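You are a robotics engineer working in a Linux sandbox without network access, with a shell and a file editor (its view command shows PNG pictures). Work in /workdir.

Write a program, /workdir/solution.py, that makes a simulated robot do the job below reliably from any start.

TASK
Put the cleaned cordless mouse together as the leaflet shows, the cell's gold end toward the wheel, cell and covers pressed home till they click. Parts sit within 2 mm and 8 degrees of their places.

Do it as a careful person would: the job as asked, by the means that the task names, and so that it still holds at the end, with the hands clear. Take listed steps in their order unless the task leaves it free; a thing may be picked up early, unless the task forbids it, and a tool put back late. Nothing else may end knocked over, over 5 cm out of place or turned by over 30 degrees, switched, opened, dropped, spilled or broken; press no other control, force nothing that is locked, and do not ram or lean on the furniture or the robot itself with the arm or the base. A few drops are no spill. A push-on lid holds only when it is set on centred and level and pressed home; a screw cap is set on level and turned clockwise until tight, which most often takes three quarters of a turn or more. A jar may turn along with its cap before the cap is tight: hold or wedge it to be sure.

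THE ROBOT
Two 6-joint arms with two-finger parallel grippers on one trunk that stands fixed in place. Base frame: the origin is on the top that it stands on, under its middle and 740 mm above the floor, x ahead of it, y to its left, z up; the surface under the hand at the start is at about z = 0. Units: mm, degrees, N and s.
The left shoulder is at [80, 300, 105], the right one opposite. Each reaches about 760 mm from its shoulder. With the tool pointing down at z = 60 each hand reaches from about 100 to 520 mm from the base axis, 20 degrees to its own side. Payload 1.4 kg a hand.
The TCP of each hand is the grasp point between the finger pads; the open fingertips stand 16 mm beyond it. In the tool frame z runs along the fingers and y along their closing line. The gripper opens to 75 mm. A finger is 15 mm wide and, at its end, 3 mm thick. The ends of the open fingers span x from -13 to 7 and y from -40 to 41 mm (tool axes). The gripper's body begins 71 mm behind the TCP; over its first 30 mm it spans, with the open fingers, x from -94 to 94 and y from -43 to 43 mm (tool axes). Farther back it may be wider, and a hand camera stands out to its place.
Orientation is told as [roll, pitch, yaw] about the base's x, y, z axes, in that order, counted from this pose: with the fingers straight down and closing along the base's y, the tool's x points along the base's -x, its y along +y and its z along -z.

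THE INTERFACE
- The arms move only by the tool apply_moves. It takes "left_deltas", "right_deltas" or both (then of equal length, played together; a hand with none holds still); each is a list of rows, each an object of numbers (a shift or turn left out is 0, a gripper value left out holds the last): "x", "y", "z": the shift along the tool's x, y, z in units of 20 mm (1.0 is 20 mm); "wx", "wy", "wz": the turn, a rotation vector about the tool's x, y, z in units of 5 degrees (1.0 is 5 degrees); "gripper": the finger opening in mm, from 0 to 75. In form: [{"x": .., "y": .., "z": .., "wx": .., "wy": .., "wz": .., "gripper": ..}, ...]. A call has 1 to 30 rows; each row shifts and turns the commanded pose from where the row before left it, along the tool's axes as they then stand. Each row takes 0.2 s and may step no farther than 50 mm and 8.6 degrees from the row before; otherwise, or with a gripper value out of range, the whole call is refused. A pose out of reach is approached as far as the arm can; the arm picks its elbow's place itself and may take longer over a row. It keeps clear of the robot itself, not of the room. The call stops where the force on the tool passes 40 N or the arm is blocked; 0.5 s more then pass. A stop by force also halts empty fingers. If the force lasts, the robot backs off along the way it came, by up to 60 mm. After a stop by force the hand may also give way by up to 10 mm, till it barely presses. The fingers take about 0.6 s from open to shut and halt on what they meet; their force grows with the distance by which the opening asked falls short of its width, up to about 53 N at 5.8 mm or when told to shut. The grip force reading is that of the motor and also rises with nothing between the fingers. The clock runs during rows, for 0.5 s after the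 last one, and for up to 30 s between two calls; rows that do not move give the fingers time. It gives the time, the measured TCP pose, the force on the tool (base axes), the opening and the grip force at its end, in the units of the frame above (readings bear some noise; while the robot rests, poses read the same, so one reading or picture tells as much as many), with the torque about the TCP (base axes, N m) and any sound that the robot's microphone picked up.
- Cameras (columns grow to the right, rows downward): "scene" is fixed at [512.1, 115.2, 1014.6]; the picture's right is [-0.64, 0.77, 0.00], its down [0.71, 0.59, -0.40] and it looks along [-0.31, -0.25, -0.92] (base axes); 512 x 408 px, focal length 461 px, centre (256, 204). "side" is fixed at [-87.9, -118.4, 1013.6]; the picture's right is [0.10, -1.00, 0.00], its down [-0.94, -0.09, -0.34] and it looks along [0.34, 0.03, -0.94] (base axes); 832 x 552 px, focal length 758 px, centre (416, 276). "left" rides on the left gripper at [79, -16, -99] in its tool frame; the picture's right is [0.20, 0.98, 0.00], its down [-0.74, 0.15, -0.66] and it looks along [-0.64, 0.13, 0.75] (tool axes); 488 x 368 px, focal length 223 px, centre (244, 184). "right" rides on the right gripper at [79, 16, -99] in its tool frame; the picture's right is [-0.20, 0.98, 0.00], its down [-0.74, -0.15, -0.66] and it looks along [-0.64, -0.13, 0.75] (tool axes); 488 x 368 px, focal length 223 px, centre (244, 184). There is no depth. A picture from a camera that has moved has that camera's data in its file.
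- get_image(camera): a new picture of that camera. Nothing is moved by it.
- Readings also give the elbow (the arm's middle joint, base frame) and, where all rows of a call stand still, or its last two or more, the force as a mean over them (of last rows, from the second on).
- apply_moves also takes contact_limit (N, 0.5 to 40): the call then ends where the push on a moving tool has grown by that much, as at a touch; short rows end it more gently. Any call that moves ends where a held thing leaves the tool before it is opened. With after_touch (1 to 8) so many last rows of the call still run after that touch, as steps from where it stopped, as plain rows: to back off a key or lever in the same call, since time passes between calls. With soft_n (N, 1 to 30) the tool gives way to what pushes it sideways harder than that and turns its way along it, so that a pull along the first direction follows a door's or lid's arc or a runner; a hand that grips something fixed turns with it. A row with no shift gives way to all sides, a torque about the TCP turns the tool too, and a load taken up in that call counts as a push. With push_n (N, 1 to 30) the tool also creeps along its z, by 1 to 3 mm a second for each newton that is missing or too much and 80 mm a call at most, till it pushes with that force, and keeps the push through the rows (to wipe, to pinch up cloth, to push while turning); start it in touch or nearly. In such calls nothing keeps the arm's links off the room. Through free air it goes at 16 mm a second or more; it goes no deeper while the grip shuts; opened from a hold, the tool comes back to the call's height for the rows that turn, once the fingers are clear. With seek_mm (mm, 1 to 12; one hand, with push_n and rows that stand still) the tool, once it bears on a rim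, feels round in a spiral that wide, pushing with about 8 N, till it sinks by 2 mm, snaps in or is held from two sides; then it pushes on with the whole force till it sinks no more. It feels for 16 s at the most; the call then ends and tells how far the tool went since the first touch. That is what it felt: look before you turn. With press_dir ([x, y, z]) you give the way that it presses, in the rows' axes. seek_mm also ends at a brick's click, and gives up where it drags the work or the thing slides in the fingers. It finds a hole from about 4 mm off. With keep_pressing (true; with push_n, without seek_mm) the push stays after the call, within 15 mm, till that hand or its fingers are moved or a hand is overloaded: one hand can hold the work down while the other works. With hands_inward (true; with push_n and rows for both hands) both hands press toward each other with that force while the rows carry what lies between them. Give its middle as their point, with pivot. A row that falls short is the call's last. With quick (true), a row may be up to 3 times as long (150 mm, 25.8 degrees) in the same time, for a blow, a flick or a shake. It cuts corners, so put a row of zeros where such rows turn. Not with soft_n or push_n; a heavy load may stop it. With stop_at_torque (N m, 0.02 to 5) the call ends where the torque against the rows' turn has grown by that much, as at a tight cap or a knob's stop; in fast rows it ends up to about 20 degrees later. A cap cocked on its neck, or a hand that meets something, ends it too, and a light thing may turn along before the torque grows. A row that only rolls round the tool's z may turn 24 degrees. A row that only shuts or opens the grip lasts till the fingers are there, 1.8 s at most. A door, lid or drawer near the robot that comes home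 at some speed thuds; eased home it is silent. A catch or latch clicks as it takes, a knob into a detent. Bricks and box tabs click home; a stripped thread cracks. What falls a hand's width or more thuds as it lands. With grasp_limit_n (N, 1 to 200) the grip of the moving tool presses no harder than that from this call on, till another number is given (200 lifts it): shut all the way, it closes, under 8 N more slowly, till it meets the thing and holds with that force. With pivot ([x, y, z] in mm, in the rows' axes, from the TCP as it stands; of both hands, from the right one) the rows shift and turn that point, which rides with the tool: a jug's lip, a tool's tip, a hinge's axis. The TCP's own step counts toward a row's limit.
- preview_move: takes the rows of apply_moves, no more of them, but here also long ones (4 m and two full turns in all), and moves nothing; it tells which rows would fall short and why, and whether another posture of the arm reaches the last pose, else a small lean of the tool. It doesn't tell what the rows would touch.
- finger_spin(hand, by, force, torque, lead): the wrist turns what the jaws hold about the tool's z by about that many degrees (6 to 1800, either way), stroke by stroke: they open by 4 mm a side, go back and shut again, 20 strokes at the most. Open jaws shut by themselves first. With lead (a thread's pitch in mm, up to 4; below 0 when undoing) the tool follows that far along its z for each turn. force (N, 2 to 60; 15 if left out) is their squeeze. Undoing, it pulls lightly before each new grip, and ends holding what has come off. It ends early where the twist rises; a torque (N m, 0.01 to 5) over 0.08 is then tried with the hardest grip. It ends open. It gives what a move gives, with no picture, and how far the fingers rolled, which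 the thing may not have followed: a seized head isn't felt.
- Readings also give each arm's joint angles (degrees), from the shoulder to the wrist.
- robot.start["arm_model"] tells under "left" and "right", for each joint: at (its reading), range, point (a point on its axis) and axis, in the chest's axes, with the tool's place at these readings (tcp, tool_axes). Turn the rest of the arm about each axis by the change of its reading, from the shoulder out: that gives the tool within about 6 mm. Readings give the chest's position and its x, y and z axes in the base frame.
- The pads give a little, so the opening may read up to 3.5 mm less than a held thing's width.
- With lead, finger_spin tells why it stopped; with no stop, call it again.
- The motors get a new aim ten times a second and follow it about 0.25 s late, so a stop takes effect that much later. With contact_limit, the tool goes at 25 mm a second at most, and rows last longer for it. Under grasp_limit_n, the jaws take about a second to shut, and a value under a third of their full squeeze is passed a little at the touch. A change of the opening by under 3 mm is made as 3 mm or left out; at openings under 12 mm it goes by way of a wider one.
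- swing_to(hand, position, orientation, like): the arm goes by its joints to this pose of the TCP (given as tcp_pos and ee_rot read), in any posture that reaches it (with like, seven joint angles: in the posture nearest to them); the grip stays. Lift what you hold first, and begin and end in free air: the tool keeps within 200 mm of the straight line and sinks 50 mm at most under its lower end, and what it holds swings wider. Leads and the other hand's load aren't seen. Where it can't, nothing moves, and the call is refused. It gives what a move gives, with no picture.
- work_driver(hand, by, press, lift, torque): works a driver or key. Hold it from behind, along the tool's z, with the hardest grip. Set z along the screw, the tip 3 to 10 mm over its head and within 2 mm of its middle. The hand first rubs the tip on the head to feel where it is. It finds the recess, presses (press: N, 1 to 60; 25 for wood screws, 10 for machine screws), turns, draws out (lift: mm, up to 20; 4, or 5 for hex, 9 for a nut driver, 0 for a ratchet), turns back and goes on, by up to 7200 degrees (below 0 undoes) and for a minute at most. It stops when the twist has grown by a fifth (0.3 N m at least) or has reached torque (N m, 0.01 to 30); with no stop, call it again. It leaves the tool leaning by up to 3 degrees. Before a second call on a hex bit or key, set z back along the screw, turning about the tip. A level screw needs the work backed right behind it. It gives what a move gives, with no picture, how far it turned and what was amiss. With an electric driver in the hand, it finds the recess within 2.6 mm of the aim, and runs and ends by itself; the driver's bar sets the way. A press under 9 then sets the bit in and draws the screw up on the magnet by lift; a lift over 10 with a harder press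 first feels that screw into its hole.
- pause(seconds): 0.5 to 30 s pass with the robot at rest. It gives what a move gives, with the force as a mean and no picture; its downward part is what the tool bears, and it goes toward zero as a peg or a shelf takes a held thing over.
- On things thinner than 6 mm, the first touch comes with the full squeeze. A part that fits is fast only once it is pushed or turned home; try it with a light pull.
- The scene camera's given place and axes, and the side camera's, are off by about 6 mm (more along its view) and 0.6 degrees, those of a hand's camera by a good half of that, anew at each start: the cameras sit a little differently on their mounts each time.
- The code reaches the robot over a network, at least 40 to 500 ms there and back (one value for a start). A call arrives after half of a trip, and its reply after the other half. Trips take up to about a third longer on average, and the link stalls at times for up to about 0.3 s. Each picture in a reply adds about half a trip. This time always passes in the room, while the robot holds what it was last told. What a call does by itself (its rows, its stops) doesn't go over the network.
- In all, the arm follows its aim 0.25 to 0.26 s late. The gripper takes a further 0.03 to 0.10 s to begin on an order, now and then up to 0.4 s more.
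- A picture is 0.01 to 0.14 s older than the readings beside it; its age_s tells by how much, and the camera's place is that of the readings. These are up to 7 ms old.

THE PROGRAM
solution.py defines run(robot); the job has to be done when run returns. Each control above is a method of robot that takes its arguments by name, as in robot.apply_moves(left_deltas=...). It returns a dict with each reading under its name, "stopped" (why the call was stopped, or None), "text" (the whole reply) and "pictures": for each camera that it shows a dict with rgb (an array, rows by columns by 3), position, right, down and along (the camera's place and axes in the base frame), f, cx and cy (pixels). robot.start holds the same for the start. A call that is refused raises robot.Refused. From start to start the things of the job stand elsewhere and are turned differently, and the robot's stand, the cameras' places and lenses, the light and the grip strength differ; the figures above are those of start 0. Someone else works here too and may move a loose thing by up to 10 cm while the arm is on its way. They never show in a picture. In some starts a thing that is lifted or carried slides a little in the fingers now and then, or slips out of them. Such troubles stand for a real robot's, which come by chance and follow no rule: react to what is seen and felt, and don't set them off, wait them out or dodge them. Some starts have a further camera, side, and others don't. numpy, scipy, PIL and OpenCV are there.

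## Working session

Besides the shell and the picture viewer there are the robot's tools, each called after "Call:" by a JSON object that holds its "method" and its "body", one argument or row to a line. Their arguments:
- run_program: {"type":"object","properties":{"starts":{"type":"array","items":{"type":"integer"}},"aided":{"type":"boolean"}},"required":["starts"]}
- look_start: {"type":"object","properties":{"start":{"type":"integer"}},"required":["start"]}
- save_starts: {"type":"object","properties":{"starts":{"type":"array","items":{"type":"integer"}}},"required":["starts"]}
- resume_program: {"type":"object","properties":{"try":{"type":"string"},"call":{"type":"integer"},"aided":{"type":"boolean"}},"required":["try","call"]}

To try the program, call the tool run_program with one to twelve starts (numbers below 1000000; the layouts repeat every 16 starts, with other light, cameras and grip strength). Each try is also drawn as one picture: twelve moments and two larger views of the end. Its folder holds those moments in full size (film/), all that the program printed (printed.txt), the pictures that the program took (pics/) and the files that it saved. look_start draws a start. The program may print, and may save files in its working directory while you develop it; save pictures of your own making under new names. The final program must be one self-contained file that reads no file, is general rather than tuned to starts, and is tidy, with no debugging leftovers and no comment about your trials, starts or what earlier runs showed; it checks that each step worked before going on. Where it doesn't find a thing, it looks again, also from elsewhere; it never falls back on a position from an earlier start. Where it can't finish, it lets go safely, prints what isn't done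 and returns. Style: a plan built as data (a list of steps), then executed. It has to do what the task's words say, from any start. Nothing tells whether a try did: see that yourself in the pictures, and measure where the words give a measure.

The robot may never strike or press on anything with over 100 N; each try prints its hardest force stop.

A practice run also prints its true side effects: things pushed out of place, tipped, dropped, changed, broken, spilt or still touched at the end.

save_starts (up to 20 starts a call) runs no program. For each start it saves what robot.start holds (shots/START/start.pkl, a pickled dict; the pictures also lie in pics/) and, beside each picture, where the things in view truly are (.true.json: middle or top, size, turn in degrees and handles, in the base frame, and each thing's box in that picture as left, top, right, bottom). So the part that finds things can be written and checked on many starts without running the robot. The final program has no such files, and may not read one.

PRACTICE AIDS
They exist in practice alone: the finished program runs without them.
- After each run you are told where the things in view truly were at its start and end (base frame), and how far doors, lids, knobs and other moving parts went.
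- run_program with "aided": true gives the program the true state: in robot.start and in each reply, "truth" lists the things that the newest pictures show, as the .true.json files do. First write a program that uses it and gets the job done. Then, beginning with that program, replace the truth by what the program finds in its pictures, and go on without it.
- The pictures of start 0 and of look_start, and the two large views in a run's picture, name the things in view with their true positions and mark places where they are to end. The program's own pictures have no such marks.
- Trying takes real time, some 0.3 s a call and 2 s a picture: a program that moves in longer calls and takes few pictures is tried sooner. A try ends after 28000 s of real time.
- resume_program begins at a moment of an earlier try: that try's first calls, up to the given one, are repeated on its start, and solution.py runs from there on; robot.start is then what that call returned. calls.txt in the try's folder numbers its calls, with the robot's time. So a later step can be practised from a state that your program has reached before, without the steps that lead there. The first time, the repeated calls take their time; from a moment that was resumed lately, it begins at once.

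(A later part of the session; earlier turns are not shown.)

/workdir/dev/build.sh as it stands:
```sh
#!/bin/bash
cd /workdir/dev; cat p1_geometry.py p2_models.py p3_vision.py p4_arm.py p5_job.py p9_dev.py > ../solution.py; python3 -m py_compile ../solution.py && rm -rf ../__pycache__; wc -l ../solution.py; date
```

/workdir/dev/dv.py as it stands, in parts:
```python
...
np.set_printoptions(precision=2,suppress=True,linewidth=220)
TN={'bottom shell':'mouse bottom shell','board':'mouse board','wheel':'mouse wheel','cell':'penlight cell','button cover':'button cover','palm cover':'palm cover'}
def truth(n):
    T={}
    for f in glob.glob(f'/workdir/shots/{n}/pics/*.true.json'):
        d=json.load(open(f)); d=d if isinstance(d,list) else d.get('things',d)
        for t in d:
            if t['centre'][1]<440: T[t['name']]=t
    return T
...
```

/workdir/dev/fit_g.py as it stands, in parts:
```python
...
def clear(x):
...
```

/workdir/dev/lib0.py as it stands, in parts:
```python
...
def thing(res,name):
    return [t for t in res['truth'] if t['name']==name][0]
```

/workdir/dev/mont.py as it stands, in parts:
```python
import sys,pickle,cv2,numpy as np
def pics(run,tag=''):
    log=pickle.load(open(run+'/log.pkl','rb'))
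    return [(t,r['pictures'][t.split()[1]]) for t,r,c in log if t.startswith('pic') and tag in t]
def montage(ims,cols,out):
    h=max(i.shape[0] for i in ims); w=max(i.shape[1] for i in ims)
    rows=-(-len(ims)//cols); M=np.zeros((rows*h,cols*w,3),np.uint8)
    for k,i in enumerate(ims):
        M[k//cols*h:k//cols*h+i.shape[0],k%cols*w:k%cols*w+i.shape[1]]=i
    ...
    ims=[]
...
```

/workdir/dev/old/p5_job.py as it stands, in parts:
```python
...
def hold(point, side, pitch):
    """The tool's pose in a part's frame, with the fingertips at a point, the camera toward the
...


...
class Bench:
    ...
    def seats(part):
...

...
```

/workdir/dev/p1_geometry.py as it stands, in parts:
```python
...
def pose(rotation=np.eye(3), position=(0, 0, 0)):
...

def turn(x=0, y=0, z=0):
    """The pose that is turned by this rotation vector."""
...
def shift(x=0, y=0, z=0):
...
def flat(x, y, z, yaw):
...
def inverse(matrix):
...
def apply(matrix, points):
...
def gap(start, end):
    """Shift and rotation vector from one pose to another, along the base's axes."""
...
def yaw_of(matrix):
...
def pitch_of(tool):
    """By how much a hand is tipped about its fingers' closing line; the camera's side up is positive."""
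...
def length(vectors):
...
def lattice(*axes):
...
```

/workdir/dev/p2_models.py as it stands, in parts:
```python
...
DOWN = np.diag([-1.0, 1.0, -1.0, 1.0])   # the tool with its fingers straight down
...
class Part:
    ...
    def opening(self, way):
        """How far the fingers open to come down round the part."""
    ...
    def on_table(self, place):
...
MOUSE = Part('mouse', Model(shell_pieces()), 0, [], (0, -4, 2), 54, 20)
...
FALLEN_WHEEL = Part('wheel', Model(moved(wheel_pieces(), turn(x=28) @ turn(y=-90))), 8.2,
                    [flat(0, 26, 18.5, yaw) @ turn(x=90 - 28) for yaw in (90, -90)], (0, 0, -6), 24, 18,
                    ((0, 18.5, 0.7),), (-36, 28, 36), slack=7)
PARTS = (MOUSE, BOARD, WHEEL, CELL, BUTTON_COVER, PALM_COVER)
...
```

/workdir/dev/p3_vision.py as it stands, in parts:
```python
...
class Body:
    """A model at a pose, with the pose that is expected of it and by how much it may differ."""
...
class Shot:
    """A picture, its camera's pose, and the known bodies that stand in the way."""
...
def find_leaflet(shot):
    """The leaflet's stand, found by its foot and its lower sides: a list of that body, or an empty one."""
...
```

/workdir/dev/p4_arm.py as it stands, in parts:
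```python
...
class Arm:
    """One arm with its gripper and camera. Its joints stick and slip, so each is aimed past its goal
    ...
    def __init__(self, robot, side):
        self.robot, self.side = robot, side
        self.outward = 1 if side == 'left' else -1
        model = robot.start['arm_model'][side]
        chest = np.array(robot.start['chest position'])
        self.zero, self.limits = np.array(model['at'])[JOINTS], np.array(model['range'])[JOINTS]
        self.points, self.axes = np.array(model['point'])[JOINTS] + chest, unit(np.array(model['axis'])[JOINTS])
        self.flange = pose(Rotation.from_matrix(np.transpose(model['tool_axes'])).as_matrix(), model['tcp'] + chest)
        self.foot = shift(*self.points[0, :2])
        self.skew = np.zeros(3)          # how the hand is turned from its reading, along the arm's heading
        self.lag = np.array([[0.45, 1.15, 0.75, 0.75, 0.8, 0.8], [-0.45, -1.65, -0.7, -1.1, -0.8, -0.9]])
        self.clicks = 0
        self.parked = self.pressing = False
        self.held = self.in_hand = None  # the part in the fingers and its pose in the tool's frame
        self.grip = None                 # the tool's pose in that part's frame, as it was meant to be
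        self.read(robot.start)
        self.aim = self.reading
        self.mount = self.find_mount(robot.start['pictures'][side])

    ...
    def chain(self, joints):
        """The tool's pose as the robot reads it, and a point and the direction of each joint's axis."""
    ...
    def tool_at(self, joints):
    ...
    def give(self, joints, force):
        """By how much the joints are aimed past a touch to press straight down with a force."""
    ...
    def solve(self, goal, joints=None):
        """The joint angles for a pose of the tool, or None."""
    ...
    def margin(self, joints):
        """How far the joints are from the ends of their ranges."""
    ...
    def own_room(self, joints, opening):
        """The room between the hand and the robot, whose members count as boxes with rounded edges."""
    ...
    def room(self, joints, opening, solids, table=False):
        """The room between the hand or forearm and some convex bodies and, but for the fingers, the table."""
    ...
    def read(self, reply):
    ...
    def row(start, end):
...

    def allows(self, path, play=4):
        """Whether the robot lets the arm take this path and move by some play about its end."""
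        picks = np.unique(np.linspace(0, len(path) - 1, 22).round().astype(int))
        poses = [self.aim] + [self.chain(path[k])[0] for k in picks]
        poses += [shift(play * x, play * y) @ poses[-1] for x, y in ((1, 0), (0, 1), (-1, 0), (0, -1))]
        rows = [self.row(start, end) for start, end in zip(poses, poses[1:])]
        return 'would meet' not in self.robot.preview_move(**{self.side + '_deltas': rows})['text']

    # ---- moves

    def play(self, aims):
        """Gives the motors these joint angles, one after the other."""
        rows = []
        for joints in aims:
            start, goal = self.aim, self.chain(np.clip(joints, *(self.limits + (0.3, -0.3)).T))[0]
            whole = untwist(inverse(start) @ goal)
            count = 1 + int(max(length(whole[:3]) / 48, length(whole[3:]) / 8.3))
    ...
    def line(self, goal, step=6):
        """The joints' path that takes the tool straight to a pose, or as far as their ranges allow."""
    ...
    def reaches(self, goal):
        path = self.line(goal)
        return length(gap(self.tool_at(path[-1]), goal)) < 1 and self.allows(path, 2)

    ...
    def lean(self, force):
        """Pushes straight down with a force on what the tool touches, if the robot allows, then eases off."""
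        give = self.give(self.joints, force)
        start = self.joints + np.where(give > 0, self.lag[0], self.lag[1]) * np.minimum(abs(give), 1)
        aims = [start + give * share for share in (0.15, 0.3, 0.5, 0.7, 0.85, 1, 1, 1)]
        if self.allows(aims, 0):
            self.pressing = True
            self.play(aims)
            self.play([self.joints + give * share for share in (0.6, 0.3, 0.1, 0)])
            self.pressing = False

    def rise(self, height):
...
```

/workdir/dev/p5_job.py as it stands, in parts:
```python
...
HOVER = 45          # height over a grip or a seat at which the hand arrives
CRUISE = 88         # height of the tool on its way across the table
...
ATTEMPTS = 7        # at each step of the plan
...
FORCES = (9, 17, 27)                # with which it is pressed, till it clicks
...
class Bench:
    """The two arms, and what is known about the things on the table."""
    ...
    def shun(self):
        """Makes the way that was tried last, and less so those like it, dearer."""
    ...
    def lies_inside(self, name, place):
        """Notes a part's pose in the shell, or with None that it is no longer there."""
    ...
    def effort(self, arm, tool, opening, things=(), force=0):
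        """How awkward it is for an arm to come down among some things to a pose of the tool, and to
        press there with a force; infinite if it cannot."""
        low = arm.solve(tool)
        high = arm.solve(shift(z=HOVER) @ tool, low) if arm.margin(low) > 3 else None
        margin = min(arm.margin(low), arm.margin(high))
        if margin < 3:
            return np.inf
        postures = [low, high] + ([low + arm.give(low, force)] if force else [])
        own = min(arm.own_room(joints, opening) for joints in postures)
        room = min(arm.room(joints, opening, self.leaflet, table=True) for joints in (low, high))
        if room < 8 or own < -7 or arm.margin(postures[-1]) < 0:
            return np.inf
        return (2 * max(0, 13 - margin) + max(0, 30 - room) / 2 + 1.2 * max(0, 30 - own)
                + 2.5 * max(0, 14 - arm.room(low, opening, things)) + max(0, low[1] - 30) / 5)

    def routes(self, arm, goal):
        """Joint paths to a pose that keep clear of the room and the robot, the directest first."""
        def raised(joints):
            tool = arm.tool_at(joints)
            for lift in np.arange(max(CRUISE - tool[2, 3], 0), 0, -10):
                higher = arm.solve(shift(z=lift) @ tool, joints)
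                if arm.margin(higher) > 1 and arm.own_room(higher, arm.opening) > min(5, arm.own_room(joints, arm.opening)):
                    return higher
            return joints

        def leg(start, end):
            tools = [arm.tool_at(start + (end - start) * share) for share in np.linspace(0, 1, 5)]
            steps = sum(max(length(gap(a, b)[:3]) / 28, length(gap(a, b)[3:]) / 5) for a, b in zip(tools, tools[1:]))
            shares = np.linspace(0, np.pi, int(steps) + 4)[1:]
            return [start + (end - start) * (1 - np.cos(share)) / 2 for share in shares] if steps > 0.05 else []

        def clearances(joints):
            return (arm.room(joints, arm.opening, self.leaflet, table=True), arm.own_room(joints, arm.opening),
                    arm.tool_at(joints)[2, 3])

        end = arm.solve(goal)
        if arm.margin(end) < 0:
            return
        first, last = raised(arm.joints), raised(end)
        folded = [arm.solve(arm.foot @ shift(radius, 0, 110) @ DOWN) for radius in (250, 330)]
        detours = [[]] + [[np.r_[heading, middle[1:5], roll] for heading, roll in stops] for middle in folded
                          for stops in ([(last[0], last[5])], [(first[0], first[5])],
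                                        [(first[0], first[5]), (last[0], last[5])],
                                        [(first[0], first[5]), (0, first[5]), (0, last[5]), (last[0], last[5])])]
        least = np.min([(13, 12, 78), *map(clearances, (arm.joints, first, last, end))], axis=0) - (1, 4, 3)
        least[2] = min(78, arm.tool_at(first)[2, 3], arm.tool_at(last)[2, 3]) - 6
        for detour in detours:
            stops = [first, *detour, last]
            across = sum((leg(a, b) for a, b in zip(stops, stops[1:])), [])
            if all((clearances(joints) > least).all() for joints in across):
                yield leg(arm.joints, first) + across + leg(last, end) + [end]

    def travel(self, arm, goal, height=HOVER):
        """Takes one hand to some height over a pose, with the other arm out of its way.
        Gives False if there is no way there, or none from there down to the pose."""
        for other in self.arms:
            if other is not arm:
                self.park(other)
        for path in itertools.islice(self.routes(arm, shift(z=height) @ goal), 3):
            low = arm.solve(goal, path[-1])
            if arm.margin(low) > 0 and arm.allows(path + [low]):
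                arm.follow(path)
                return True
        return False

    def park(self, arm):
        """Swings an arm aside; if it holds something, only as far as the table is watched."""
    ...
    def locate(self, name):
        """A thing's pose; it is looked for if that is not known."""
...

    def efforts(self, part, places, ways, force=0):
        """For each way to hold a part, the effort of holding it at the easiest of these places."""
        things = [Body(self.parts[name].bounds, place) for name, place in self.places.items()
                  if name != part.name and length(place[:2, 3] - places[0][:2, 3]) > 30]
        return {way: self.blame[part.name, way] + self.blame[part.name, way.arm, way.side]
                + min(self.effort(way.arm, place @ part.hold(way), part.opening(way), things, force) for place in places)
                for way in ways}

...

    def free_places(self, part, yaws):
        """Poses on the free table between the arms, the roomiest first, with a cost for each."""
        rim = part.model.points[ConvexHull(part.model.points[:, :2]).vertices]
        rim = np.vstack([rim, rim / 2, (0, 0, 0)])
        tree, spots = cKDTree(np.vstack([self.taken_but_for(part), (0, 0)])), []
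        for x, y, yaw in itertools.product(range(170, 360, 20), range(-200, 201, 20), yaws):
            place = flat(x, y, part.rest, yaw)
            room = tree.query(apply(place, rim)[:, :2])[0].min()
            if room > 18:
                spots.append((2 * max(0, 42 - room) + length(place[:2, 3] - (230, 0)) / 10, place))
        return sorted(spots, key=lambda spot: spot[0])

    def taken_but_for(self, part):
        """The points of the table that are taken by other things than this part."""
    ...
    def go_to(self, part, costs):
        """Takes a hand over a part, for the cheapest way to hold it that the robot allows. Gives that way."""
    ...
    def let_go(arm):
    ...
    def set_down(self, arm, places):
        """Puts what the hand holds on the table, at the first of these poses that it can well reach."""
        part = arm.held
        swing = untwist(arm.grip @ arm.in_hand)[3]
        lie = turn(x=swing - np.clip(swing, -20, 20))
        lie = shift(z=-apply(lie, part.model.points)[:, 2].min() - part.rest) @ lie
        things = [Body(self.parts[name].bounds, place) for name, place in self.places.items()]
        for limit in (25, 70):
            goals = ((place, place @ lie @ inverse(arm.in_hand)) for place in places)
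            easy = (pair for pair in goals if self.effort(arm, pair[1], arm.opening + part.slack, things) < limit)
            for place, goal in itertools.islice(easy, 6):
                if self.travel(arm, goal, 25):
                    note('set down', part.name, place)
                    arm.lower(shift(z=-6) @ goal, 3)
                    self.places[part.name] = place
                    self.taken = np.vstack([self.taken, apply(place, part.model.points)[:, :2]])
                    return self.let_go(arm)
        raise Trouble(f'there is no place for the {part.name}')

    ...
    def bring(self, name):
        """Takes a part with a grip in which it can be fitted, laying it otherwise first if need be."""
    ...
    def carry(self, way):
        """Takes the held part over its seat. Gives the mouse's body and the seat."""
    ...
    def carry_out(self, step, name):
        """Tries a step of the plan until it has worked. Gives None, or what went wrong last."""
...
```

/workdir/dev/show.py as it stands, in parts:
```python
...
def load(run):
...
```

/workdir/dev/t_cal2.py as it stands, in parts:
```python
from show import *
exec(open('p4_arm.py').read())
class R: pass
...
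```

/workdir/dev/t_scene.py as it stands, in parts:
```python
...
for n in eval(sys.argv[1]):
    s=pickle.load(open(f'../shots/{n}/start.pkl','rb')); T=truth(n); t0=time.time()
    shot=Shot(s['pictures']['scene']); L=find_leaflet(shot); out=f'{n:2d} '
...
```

```bash
cd /workdir/dev; python3 - <<'E'
p='/workdir/dev/p5_job.py'; s=open(p).read()
old=s[s.index("    def efforts(self, part, places, ways, force=0):"):s.index("    def free_places(self, part, yaws):")]
new='''    def things_but(self, *names):
        """Boxes round the other things on the table."""
        return [Body(self.parts[name].bounds, place) for name, place in self.places.items() if name not in names]

    def efforts(self, part, places, ways, in_mouse=False, force=0):
        """For each way to hold a part, the effort of holding it at the easiest of these places."""
        things = self.things_but(part.name, in_mouse and MOUSE.name)
        return {way: self.blame[part.name, way] + self.blame[part.name, way.arm, way.side]
                + min(self.effort(way.arm, place @ part.hold(way), part.opening(way), things, force) for place in places)
                for way in ways}

    def picking(self, part, force=0):
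        """For each way to hold a part, the effort of taking it so."""
        efforts = self.efforts(part, [self.locate(part.name)], self.ways(part), part.name in self.inside, force)
        return {way: efforts[way] + max(way.pitch / 3, -way.pitch / 2) + abs(way.slant) * 0.8 for way in efforts}

    def placing(self, part, mouse):
        """For each way to hold a part, the effort of fitting it so into a mouse that lies there."""
        least, best, most = part.pitches
        pitches = {way: pitch_of(part.seats[0] @ part.hold(way)) for way in self.ways(part) if not way.slant}
        ways = [way for way in pitches if least < pitches[way] < most]
        efforts = self.efforts(part, [mouse @ seat for seat in part.seats], ways, True, FORCES[-1] * part.clicks)
        return {way: efforts[way] + min(abs(pitches[way] - best) * 1.3, 30) + max(0, -part.view * way.side) for way in ways}

'''
s=s.replace(old,new)
s=s.replace("        things = [Body(self.parts[name].bounds, place) for name, place in self.places.items()]\n","        things = self.things_but()\n")
s=s.replace('''        least = np.min([(13, 12, 78), *map(clearances, (arm.joints, first, last, end))], axis=0) - (1, 4, 3)
        least[2] = min(78, arm.tool_at(first)[2, 3], arm.tool_at(last)[2, 3]) - 6
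''','''        least = np.min([(13, 12, CRUISE), clearances(first), clearances(last)], axis=0) - (1, 4, 14)
''')
open(p,'w').write(s)
E
cat > t_plan.py <<'E'
"""offline planner test: t_plan.py layouts [seed: move one thing at random]"""
import sys
from dv import *
OUT=[]
def note(*a,**k):
    if a[0] in('go to',): OUT.append(f"{a[1][:3]}:{a[2][0]}{a[3]:+d}/{a[4]}/{a[5]}={a[6]:.0f}")
    if a[0]=='set down': OUT.append('DOWN<%.0f %.0f %.0f>'%(a[2][0,3],a[2][1,3],yaw_of(a[2])))
    if a[0]=='TROUBLE': OUT.append('TROUBLE '+str(a[1]))
    if a[0]=='bring': OUT.append('(%.0f/%.0f)'%a[2:])
exec(open('p4_arm.py').read()); exec(open('p5_job.py').read())
LOW=[]
def play(self,aims):
    self.joints=np.array(aims[-1]); self.reading=self.aim=self.tool=self.chain(self.joints)[0]
Arm.play=play; Arm.find_mount=lambda s,p:np.eye(4)
def follow(self,path,touching=False): self.parked=False; self.play(path)
Arm.follow=follow
def allows(self,path,play=4): return min(self.own_room(j,self.opening) for j in path[:-1]+[path[-1]])>0 and self.own_room(path[-1],self.opening)>play-2
Arm.allows=allows
def fingers(self,o,s=200): self.opening=o
Arm.fingers=fingers; Arm.regain=lambda s:s.rise(40)
class Fake(Bench):
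    def survey(self,name=None):
        for a in self.arms: self.park(a)
        self.places.update(self.true)
        pts=[apply(p,lattice(np.linspace(*self.parts[n].bounds.points[[0,-1],0],9),np.linspace(*self.parts[n].bounds.points[[0,-1],1],15),[0]).reshape(-1,3))[:,:2] for n,p in self.true.items()]
        self.taken=np.vstack(pts+self.fixed)
    def take(self,part,costs):
        way=self.go_to(part,costs); arm=way.arm; arm.follow(arm.line(self.locate(part.name)@part.hold(way)))
        self.taken=self.taken_but_for(part); self.places.pop(part.name); self.true.pop(part.name)
        arm.held,arm.grip=part,part.hold(way); arm.in_hand=inverse(arm.grip); arm.opening=part.width; arm.rise(30); return way
    def set_down(self,arm,places):
        n=arm.held.name; Bench.set_down(self,arm,places); self.true[n]=self.places[n]
    def spot(self,arm,thing): return Body(thing.model,self.places[thing.name])
    def feel(self,*a): pass
    def fit(self,name):
        way=self.bring(name); m,seat=self.carry(way); arm=way.arm; arm.follow(arm.line(m.pose@seat@inverse(arm.in_hand))); self.let_go(arm); self.lies_inside(name,seat)
for n in eval(sys.argv[1]):
    s=pickle.load(open(f'../shots/{n}/start.pkl','rb')); T=truth(n); R=type('R',(),dict(start=s,Refused=KeyboardInterrupt)); t0=time.time()
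    B=Fake(R); B.leaflet=find_leaflet(Shot(s['pictures']['scene'])); B.true={}
    B.fixed=[apply(flat(*t['centre'],t['yaw']),lattice(np.linspace(-.5,.5,9)*t['size'][0],np.linspace(-.5,.5,15)*t['size'][1],[0]).reshape(-1,3))[:,:2] for t in T.values() if t['name'] in('cell rest','wheel holder')]
    for p in PARTS: t=T[TN[p.name.replace('mouse','bottom shell')]]; B.true[p.name]=flat(*t['centre'][:2],p.rest,t['yaw'])
    if len(sys.argv)>2: B.parts['wheel']=FALLEN_WHEEL; B.true['wheel']=FALLEN_WHEEL.on_table(B.true['wheel'])
    OUT.clear(); ATTEMPTS=2
    for step,name in [(Fake.set_out,'mouse')]+[(Fake.fit,p.name) for p in PARTS[1:]]:
        if B.carry_out(step,name): OUT.append('FAILED')
    print(n,*OUT,'%.0fs'%(time.time()-t0),flush=True)
E
export OMP_NUM_THREADS=1; (python3 t_plan.py 0,1,2,3,4,37,6,7 > ../w/o1.txt 2>&1 &  python3 t_plan.py 8,9,10,11,12,13,14,15 > ../w/o2.txt 2>&1; wait); cat ../w/o1.txt ../w/o2.txt
```

```text
0 mou:l-1/0/0=0 DOWN<170 120 135> (inf/6) boa:r-1/19/-18=35 DOWN<170 20 -60> (11/6) boa:l-1/10/0=11 (31/0) whe:r-1/0/0=31 (39/0) cel:l-1/0/0=39 (60/0) but:r+1/0/0=60 (20/5) pal:r+1/-10/0=20 13s
1 mou:l+1/0/0=6 DOWN<190 40 -90> (3/0) boa:l-1/10/0=3 (14/0) whe:l-1/0/0=14 (12/6) cel:l-1/19/0=12 (3/0) but:r-1/0/0=3 (28/14) pal:r+1/-10/0=28 9s
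2 mou:r-1/0/0=0 DOWN<210 -60 -60> (5/0) boa:l-1/10/0=5 (3/0) whe:l+1/10/0=3 (68/6) cel:l+1/0/-20=46 DOWN<170 20 -60> (12/6) cel:l-1/19/0=12 (2/0) but:r-1/0/0=2 (88/0) pal:r-1/19/0=37 DOWN<170 60 60> (2/0) pal:l+1/0/0=2 14s
3 mou:l-1/0/0=0 DOWN<270 0 -120> (5/0) boa:r-1/10/0=5 (3/0) whe:r+1/10/0=3 (44/0) cel:r+1/10/0=44 (0/0) but:r-1/0/0=0 (0/0) pal:r+1/0/0=0 9s
4 (inf/6) boa:l+1/19/18=55 DOWN<250 140 -90> (15/6) boa:r+1/10/0=15 (5/1) whe:r+1/10/0=5 (34/16) cel:l-1/0/0=34 (21/7) but:l-1/-10/0=21 (inf/0) pal:r-1/0/0=1 DOWN<230 80 60> (1/0) pal:r+1/0/0=1 13s
37 mou:r+1/0/0=0 DOWN<270 -60 105> (6/0) boa:l-1/10/0=6 (9/0) whe:r-1/10/0=9 (31/7) cel:l+1/0/0=31 (1/0) but:l-1/0/0=1 (5/0) pal:l+1/0/0=5 9s
6 mou:l+1/10/0=12 DOWN<210 0 -90> (39/2) boa:r-1/-10/0=39 (8/5) whe:r-1/10/0=8 (17/8) cel:l-1/19/0=17 (10/0) but:l-1/0/0=10 (42/5) pal:r-1/0/0=42 10s
7 mou:r+1/0/0=0 DOWN<250 -100 120> (28/6) boa:l-1/10/0=28 (6/0) whe:r+1/10/0=6 (18/8) cel:r+1/10/0=18 (31/11) but:l-1/0/0=31 (11/0) pal:r+1/0/0=11 10s
8 mou:r+1/0/0=0 DOWN<210 -20 90> (45/0) boa:l+1/-10/0=45 (7/0) whe:r+1/10/0=7 (20/6) cel:l+1/10/0=20 (38/2) but:l-1/10/0=58 (2/0) pal:r+1/0/0=2 10s
9 mou:r+1/-10/0=5 DOWN<210 -20 90> (12/0) boa:l-1/10/0=12 (3/0) whe:l+1/10/0=3 (12/6) cel:l-1/19/0=12 (20/2) but:l-1/0/0=20 (19/0) pal:l+1/0/0=19 10s
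10 mou:l-1/0/0=0 DOWN<210 60 105> (3/0) boa:l-1/10/0=3 (3/0) whe:l+1/10/0=3 (inf/0) cel:l+1/19/-40=84 DOWN<310 20 150> (6/0) cel:l+1/19/0=6 (20/0) but:l-1/0/0=20 (3/0) pal:r+1/0/0=3 13s
11 (inf/0) boa:r-1/27/18=75 DOWN<170 60 -120> (3/0) boa:r-1/10/0=3 (3/0) whe:r-1/10/0=3 (30/6) cel:l-1/10/0=30 (2/0) but:r-1/0/0=2 (69/13) pal:r-1/0/0=69 12s
12 mou:l-1/10/0=3 DOWN<210 -20 90> (3/0) boa:l-1/10/0=3 (3/0) whe:l+1/10/0=3 (44/6) cel:l-1/19/0=44 (2/2) but:l-1/0/0=2 (29/0) pal:r+1/0/0=29 11s
13 mou:l+1/0/0=1 DOWN<210 -20 90> (5/0) boa:r-1/10/0=5 (5/0) whe:l+1/10/0=5 (12/6) cel:l-1/19/0=12 (inf/2) but:r-1/27/0=66 TROUBLE there is no place for the button cover TROUBLE the right arm finds no way to its rest FAILED DOWN<170 -120 -8> (12/0) pal:r+1/0/0=12 15s
14 mou:l-1/0/0=31 DOWN<190 40 -135> (19/0) boa:r-1/10/0=19 (15/0) whe:l-1/0/0=15 (30/6) cel:r+1/10/0=30 (1/0) but:r-1/0/0=1 (4/4) pal:r+1/0/0=4 10s
15 mou:l-1/-34/0=23 DOWN<170 120 135> (45/6) boa:r+1/0/0=45 (5/0) whe:l-1/10/0=5 (inf/0) cel:r+1/0/0=0 DOWN<270 -80 120> (12/0) cel:l+1/19/0=12 (53/0) but:l+1/0/0=53 (22/5) pal:r+1/-10/0=22 13s
```

```bash
cd /workdir/dev; python3 - <<'E'
p='/workdir/dev/p5_job.py'; s=open(p).read()
old=s[s.index("    def routes(self, arm, goal):"):s.index("    def travel(self, arm, goal, height=HOVER):")]
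new='''    def routes(self, arm, goal):
        """Joint paths to a pose that keep clear of the room and the robot, the directest first."""
        def own_room(joints):
            return arm.own_room(joints, arm.opening) if arm.margin(joints) > 1 else -np.inf

        def clearances(joints):
            return arm.room(joints, arm.opening, self.leaflet, table=True), own_room(joints), arm.tool_at(joints)[2, 3]

        def raised(joints):
            tool = arm.tool_at(joints)
            higher = (arm.solve(shift(z=lift) @ tool, joints) for lift in np.arange(CRUISE - tool[2, 3], 0, -10))
            return next((each for each in higher if own_room(each) > min(5, own_room(joints))), joints)

        def way_out(joints):
            stops = [joints, raised(joints)]
            if own_room(stops[-1]) < 20:
                tool = arm.tool_at(stops[-1])
                steps = [shift(*apply(turn(z=angle), (45, 0, 0))) for angle in range(0, 360, 30)]
                aside = max([stops[-1]] + [arm.solve(step @ tool, stops[-1]) for step in steps], key=own_room)
                stops += [aside, raised(aside)]
            return stops

        def leg(start, end):
            tools = [arm.tool_at(start + (end - start) * share) for share in np.linspace(0, 1, 5)]
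            steps = sum(max(length(gap(a, b)[:3]) / 28, length(gap(a, b)[3:]) / 5) for a, b in zip(tools, tools[1:]))
            shares = np.linspace(0, np.pi, int(steps) + 4)[1:]
            return [start + (end - start) * (1 - np.cos(share)) / 2 for share in shares] if steps > 0.05 else []

        def through(stops):
            return sum((leg(a, b) for a, b in zip(stops, stops[1:])), [])

        end = arm.solve(goal)
        if arm.margin(end) < 0:
            return
        leaving, arriving = way_out(arm.joints), way_out(end)[::-1]
        first, last = leaving[-1], arriving[0]
        folded = [arm.solve(arm.foot @ shift(radius, 0, 110) @ DOWN) for radius in (250, 330)]
        detours = [[]] + [[np.r_[heading, middle[1:5], roll] for heading, roll in stops] for middle in folded
                          for stops in ([(last[0], last[5])], [(first[0], first[5])],
                                        [(first[0], first[5]), (last[0], last[5])],
                                        [(first[0], first[5]), (0, first[5]), (0, last[5]), (last[0], last[5])])]
        least = np.min([(13, 12, CRUISE), clearances(first), clearances(last)], axis=0) - (1, 4, 14)
        for detour in detours:
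            across = through([first, *detour, last])
            if all((clearances(joints) > least).all() for joints in across):
                yield through(leaving) + across + through(arriving) + [end]

'''
s=s.replace(old,new)
s=s.replace("max(way.pitch / 3, -way.pitch / 2) + abs(way.slant) * 0.8 for way in efforts}","abs(way.pitch) / 3 + min(way.pitch, 0) ** 2 / 50 + abs(way.slant) * 0.8\n                for way in efforts}")
open(p,'w').write(s)
E
export OMP_NUM_THREADS=1; (python3 t_plan.py 0,2,4,8,10,11,13,15 > ../w/o1.txt 2>&1 &  python3 t_plan.py 0,1,2,3,4,9,10,12,15 f > ../w/o2.txt 2>&1; wait); cat ../w/o1.txt; echo; grep -o "^[0-9]* \|([^ ]*) whe[^ ]* \(DOWN[^>]*>\)\?\|TROUBLE.*" ../w/o2.txt | tr '\n' ' '
```

```text
0 mou:l-1/0/0=0 DOWN<170 120 135> (inf/6) boa:r-1/19/-18=35 DOWN<170 20 -60> (11/6) boa:l-1/10/0=11 (31/0) whe:r-1/0/0=31 (39/0) cel:l-1/0/0=39 (60/0) but:r+1/0/0=60 (21/5) pal:r+1/-10/0=21 13s
2 mou:r-1/0/0=0 DOWN<210 -60 -60> (5/0) boa:l-1/10/0=5 (3/0) whe:l+1/10/0=3 (68/6) cel:l+1/0/-20=46 DOWN<170 20 -60> (12/6) cel:l-1/19/0=12 (2/0) but:r-1/0/0=2 (88/0) pal:r-1/19/0=37 DOWN<170 60 60> (2/0) pal:l+1/0/0=2 15s
4 (inf/6) boa:l+1/19/18=55 DOWN<250 140 -90> (15/6) boa:r+1/10/0=15 (5/1) whe:r+1/10/0=5 (34/16) cel:l-1/0/0=34 (21/7) but:l-1/-10/0=21 (inf/0) pal:r-1/0/0=1 DOWN<230 80 60> (1/0) pal:r+1/0/0=1 14s
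8 mou:r+1/0/0=0 DOWN<210 -20 90> (45/0) boa:l+1/-10/0=45 (7/0) whe:r+1/10/0=7 (20/6) cel:l+1/10/0=20 (38/2) but:l-1/10/0=58 (2/0) pal:r+1/0/0=2 10s
10 mou:l-1/0/0=0 DOWN<210 60 105> (3/0) boa:l-1/10/0=3 (3/0) whe:l+1/10/0=3 (inf/0) cel:l+1/19/-40=84 DOWN<310 20 150> (6/0) cel:l+1/19/0=6 (20/0) but:l-1/0/0=20 (3/0) pal:r+1/0/0=3 14s
11 (inf/0) boa:r-1/27/18=75 DOWN<170 60 -120> (3/0) boa:r-1/10/0=3 (3/0) whe:r-1/10/0=3 (30/6) cel:l-1/10/0=30 (2/0) but:r-1/0/0=2 (69/13) pal:r-1/0/0=69 12s
13 mou:l+1/0/0=1 DOWN<210 -20 90> (5/0) boa:r-1/10/0=5 (5/0) whe:l+1/10/0=5 (12/6) cel:l-1/19/0=12 (inf/2) but:r-1/27/0=66 TROUBLE there is no place for the button cover TROUBLE the right arm finds no way to its rest FAILED DOWN<170 -120 -8> (12/0) pal:r+1/0/0=12 14s
15 mou:r+1/27/0=20 DOWN<170 -140 45> (13/0) boa:r+1/10/0=13 (35/0) whe:l-1/-10/0=35 (8/0) cel:r+1/19/0=8 (17/16) but:r-1/0/0=17 (10/10) pal:r+1/0/0=10 11s

0  (35/0) whe:l+1/-27/0=35  1  (35/0) whe:r+1/-27/0=35  2  (91/0) whe:l+1/19/0=8 DOWN<190 20 150> (35/0) whe:r+1/-27/0=35  3  (52/0) whe:l+1/-34/0=52  4  (34/0) whe:r+1/-27/0=34  9  (50/30) whe:r-1/34/0=50  10  (33/0) whe:l+1/-27/0=33  12  (39/30) whe:l-1/27/0=39  15  TROUBLE the board needs another grip DOWN<230 -120 33> (85/63) boa:r+1/19/0=85 (inf/5) whe:l-1/0/0=3 DOWN<170 60 150> (41/5) whe:r+1/-34/0=41 (6/0) cel:r+1/19/0=6 (96/93) mou:r+1/19/0=21 DOWN<310 -100 60> (0/0) but:r-1/0/0=0 (0/0) pal:r+1/0/0=0 15s 
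```

```bash
cd /workdir/dev; export OMP_NUM_THREADS=1; cat > t_x.py <<'E'
import sys; sys.argv=['',"[13]"]
src=open('t_plan.py').read().replace("for n in eval","""_al=allows
def al2(self,path,play=4):
    r=_al(self,path,play)
    if not r: print('refused',self.side,self.opening,[round(self.own_room(j,self.opening)) for j in path][:30])
    return r
Arm.allows=al2
for n in eval""")
exec(src)
E
python3 t_x.py 2>&1 | head -12 | cut -c1-200
```

```text
refused right 71.0 [83, 83, 82, 82, 81, 80, 79, 78, 77, 75, 74, 72, 71, 69, 67, 65, 64, 62, 60, 59, 57, 55, 54, 52, 51, 50, 49, 48, 47, 46]
refused right 71.0 [83, 83, 83, 83, 84, 84, 84, 84, 84, 85, 85, 85, 86, 86, 86, 87, 87, 88, 88, 89, 89, 90, 90, 91, 91, 92, 92, 93, 93, 93]
refused right 71.0 [86, 92, 96, 95, 95, 95, 94, 93, 92, 90, 89, 87, 85, 83, 81, 79, 77, 75, 72, 70, 68, 66, 63, 61, 59, 57, 55, 53, 52, 50]
refused right 54 [-1, 3, 9, 12, 17, 31, 41, 44, 45, 45, 46, 47, 49, 51, 55, 61, 71, 82, 89, 93, 96, 85, 78, 74, 74, 77, 83, 90, 97, 103]
refused right 54 [-1, 3, 9, 12, 17, 31, 41, 44, 46, 51, 58, 68, 78, 86, 92, 94, 94, 95, 96, 97, 94, 91, 88, 86, 86, 87, 82, 76, 74, 79]
refused right 54 [-1, 3, 9, 12, 17, 31, 41, 44, 46, 51, 58, 68, 78, 86, 92, 94, 94, 94, 94, 94, 95, 96, 99, 100, 101, 102, 100, 90, 81, 75]
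refused right 54 [-1, 3, 9, 12, 17, 31, 41, 44, 45, 45, 46, 47, 49, 51, 56, 62, 72, 84, 88, 92, 90, 78, 70, 65, 65, 69, 75, 82, 88, 95]
refused right 54 [-1, 3, 9, 12, 17, 31, 41, 44, 46, 51, 58, 68, 78, 86, 92, 94, 94, 95, 96, 96, 92, 89, 85, 83, 81, 81, 77, 68, 65, 67]
refused right 54 [-1, 3, 9, 12, 17, 31, 41, 44, 46, 51, 58, 68, 78, 86, 92, 94, 94, 94, 94, 94, 95, 96, 98, 98, 98, 98, 99, 89, 79, 71]
refused right 54 [-1, 3, 9, 12, 17, 31, 41, 44, 44, 45, 45, 46, 47, 48, 51, 54, 59, 67, 76, 88, 90, 93, 98, 103, 102, 105, 111, 121, 133, 145]
refused right 54 [-1, 3, 9, 12, 17, 31, 41, 44, 46, 51, 58, 68, 78, 86, 92, 94, 94, 95, 96, 97, 99, 98, 97, 97, 98, 100, 103, 102, 97, 96]
refused right 54 [-1, 3, 9, 12, 17, 31, 41, 44, 46, 51, 58, 68, 78, 86, 92, 94, 94, 94, 94, 94, 94, 95, 96, 98, 102, 108, 115, 118, 111, 105]
```

```bash
cd /workdir/dev; python3 - <<'E'
p='/workdir/dev/p5_job.py'; s=open(p).read()
s=s.replace('''        postures = [low, high] + ([low + arm.give(low, force)] if force else [])
''','''        postures = [low, (low + high) / 2, high] + ([low + arm.give(low, force)] if force else [])
''')
s=s.replace('''            if arm.margin(low) > 0 and arm.allows(path + [low]):''','''            if arm.margin(low) > 0 and arm.allows(path, np.linspace(path[-1], low, 5)):''')
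open(p,'w').write(s)
p='/workdir/dev/p4_arm.py'; s=open(p).read()
old=s[s.index("    def allows(self, path, play=4):"):s.index("    # ---- moves")]
new='''    def allows(self, *paths, play=3):
        """Whether the robot lets the arm take these paths in turn and move by some play about their end."""
        poses = [self.aim] + [self.chain(path[k])[0] for path in paths
                              for k in np.unique(np.linspace(0, len(path) - 1, 20).round().astype(int))]
        poses += [shift(play * x, play * y) @ poses[-1] for x, y in ((1, 0), (0, 1), (-1, 0), (0, -1))]
        rows = [self.row(start, end) for start, end in zip(poses, poses[1:])]
        return 'would meet' not in self.robot.preview_move(**{self.side + '_deltas': rows})['text']

'''
s=s.replace(old,new).replace("self.allows(path, 2)","self.allows(path)").replace("self.allows(aims, 0)","self.allows(aims, play=0)")
open(p,'w').write(s)
p='/workdir/dev/t_plan.py'; s=open(p).read()
s=s.replace("def allows(self,path,play=4): return min(self.own_room(j,self.opening) for j in path[:-1]+[path[-1]])>0 and self.own_room(path[-1],self.opening)>play-2","def allows(self,*paths,play=3): return min(self.own_room(j,self.opening) for p in paths for j in p)>min(0,self.own_room(self.joints,self.opening)-1) and self.own_room(paths[-1][-1],self.opening)>play-2")
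s=s.replace("arm=way.arm; arm.follow(arm.line(self.locate(part.name)@part.hold(way)))","arm=way.arm\n        if not arm.reaches(self.locate(part.name)@part.hold(way)): self.shun(); return None\n        arm.follow(arm.line(self.locate(part.name)@part.hold(way)))")
s=s.replace("    if len(sys.argv)>2: B.parts","    if 'f' in sys.argv: B.parts")
s=s.replace("""        if B.carry_out(step,name): OUT.append('FAILED')""","""        if 'r' in sys.argv and name==who:
            thing=rng.choice([name,name,'mouse'])
            for k in range(200):
                a=rng.uniform(0,7); p=shift(*rng.uniform(60,100)*np.array([np.cos(a),np.sin(a)]))@B.true[thing]@turn(z=rng.uniform(-30,30)); xy=p[:2,3]; r=B.parts[thing].radius
                if xy[0]>50 and abs(xy[1])<400 and length(xy)>75+r/2 and length(abs(xy)-(60,300))>62+r and apply(inverse(B.leaflet[0].pose),p[:3,3])[0]<-30-r and all(length(xy-q[:2,3])>r+B.parts[m].radius+25 for m,q in B.true.items() if m!=thing): break
            else: p=B.true[thing]
            B.true[thing]=p; B.places.clear(); B.survey(); OUT.append(f'MOVED {thing} <{p[0,3]:.0f} {p[1,3]:.0f} {yaw_of(p):.0f}>')
        if B.carry_out(step,name): OUT.append('FAILED'); break""")
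s=s.replace("    OUT.clear(); ATTEMPTS=2","    OUT.clear(); ATTEMPTS=3; who=rng.choice([p.name for p in PARTS])")
s=s.replace("LOW=[]","rng=np.random.default_rng()")
s=s.replace("    print(n,*OUT,'%.0fs'%(time.time()-t0),flush=True)","    if 'q' not in sys.argv or any('TROUBLE' in o for o in OUT): print(n,*OUT,'%.0fs'%(time.time()-t0),flush=True)")
open(p,'w').write(s)
E
export OMP_NUM_THREADS=1; (python3 t_plan.py '[13,8,0,1,2,3,4,37,6,7,9,10,11,12,14,15]' q > ../w/o1.txt 2>&1 &  python3 t_plan.py '[0,1,2,3,4,37,6,7,8,9,10,11,12,13,14,15]*2' r q > ../w/o2.txt 2>&1; wait); cat ../w/o1.txt; echo; cat ../w/o2.txt
```

```text
13 mou:l+1/0/0=1 DOWN<210 -20 90> (5/0) boa:r-1/10/0=5 (5/0) whe:l+1/10/0=5 (12/6) cel:l-1/19/0=12 (inf/2) TROUBLE no hand reaches the button cover (inf/2) TROUBLE no hand reaches the button cover (inf/2) TROUBLE no hand reaches the button cover FAILED 16s

13 mou:l+1/0/0=1 DOWN<210 -20 90> (5/0) boa:r-1/10/0=5 (5/0) whe:l+1/10/0=5 MOVED cell <297 267 -46> (14/6) cel:l-1/19/0=14 (inf/2) TROUBLE no hand reaches the button cover (inf/2) TROUBLE no hand reaches the button cover (inf/2) TROUBLE no hand reaches the button cover FAILED 16s
10 mou:l-1/0/0=0 DOWN<210 60 105> (3/0) boa:l-1/10/0=3 MOVED mouse <254 108 84> (5/0) whe:l+1/10/0=5 (inf/8) TROUBLE no hand reaches the cell (inf/8) TROUBLE no hand reaches the cell (inf/8) TROUBLE no hand reaches the cell FAILED 15s
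13 mou:l+1/0/0=1 DOWN<210 -20 90> MOVED board <347 -52 36> (6/0) boa:r-1/10/0=6 (5/0) whe:l+1/10/0=5 (12/6) cel:l-1/19/0=12 (inf/2) TROUBLE no hand reaches the button cover (inf/2) TROUBLE no hand reaches the button cover (inf/2) TROUBLE no hand reaches the button cover FAILED 13s
```

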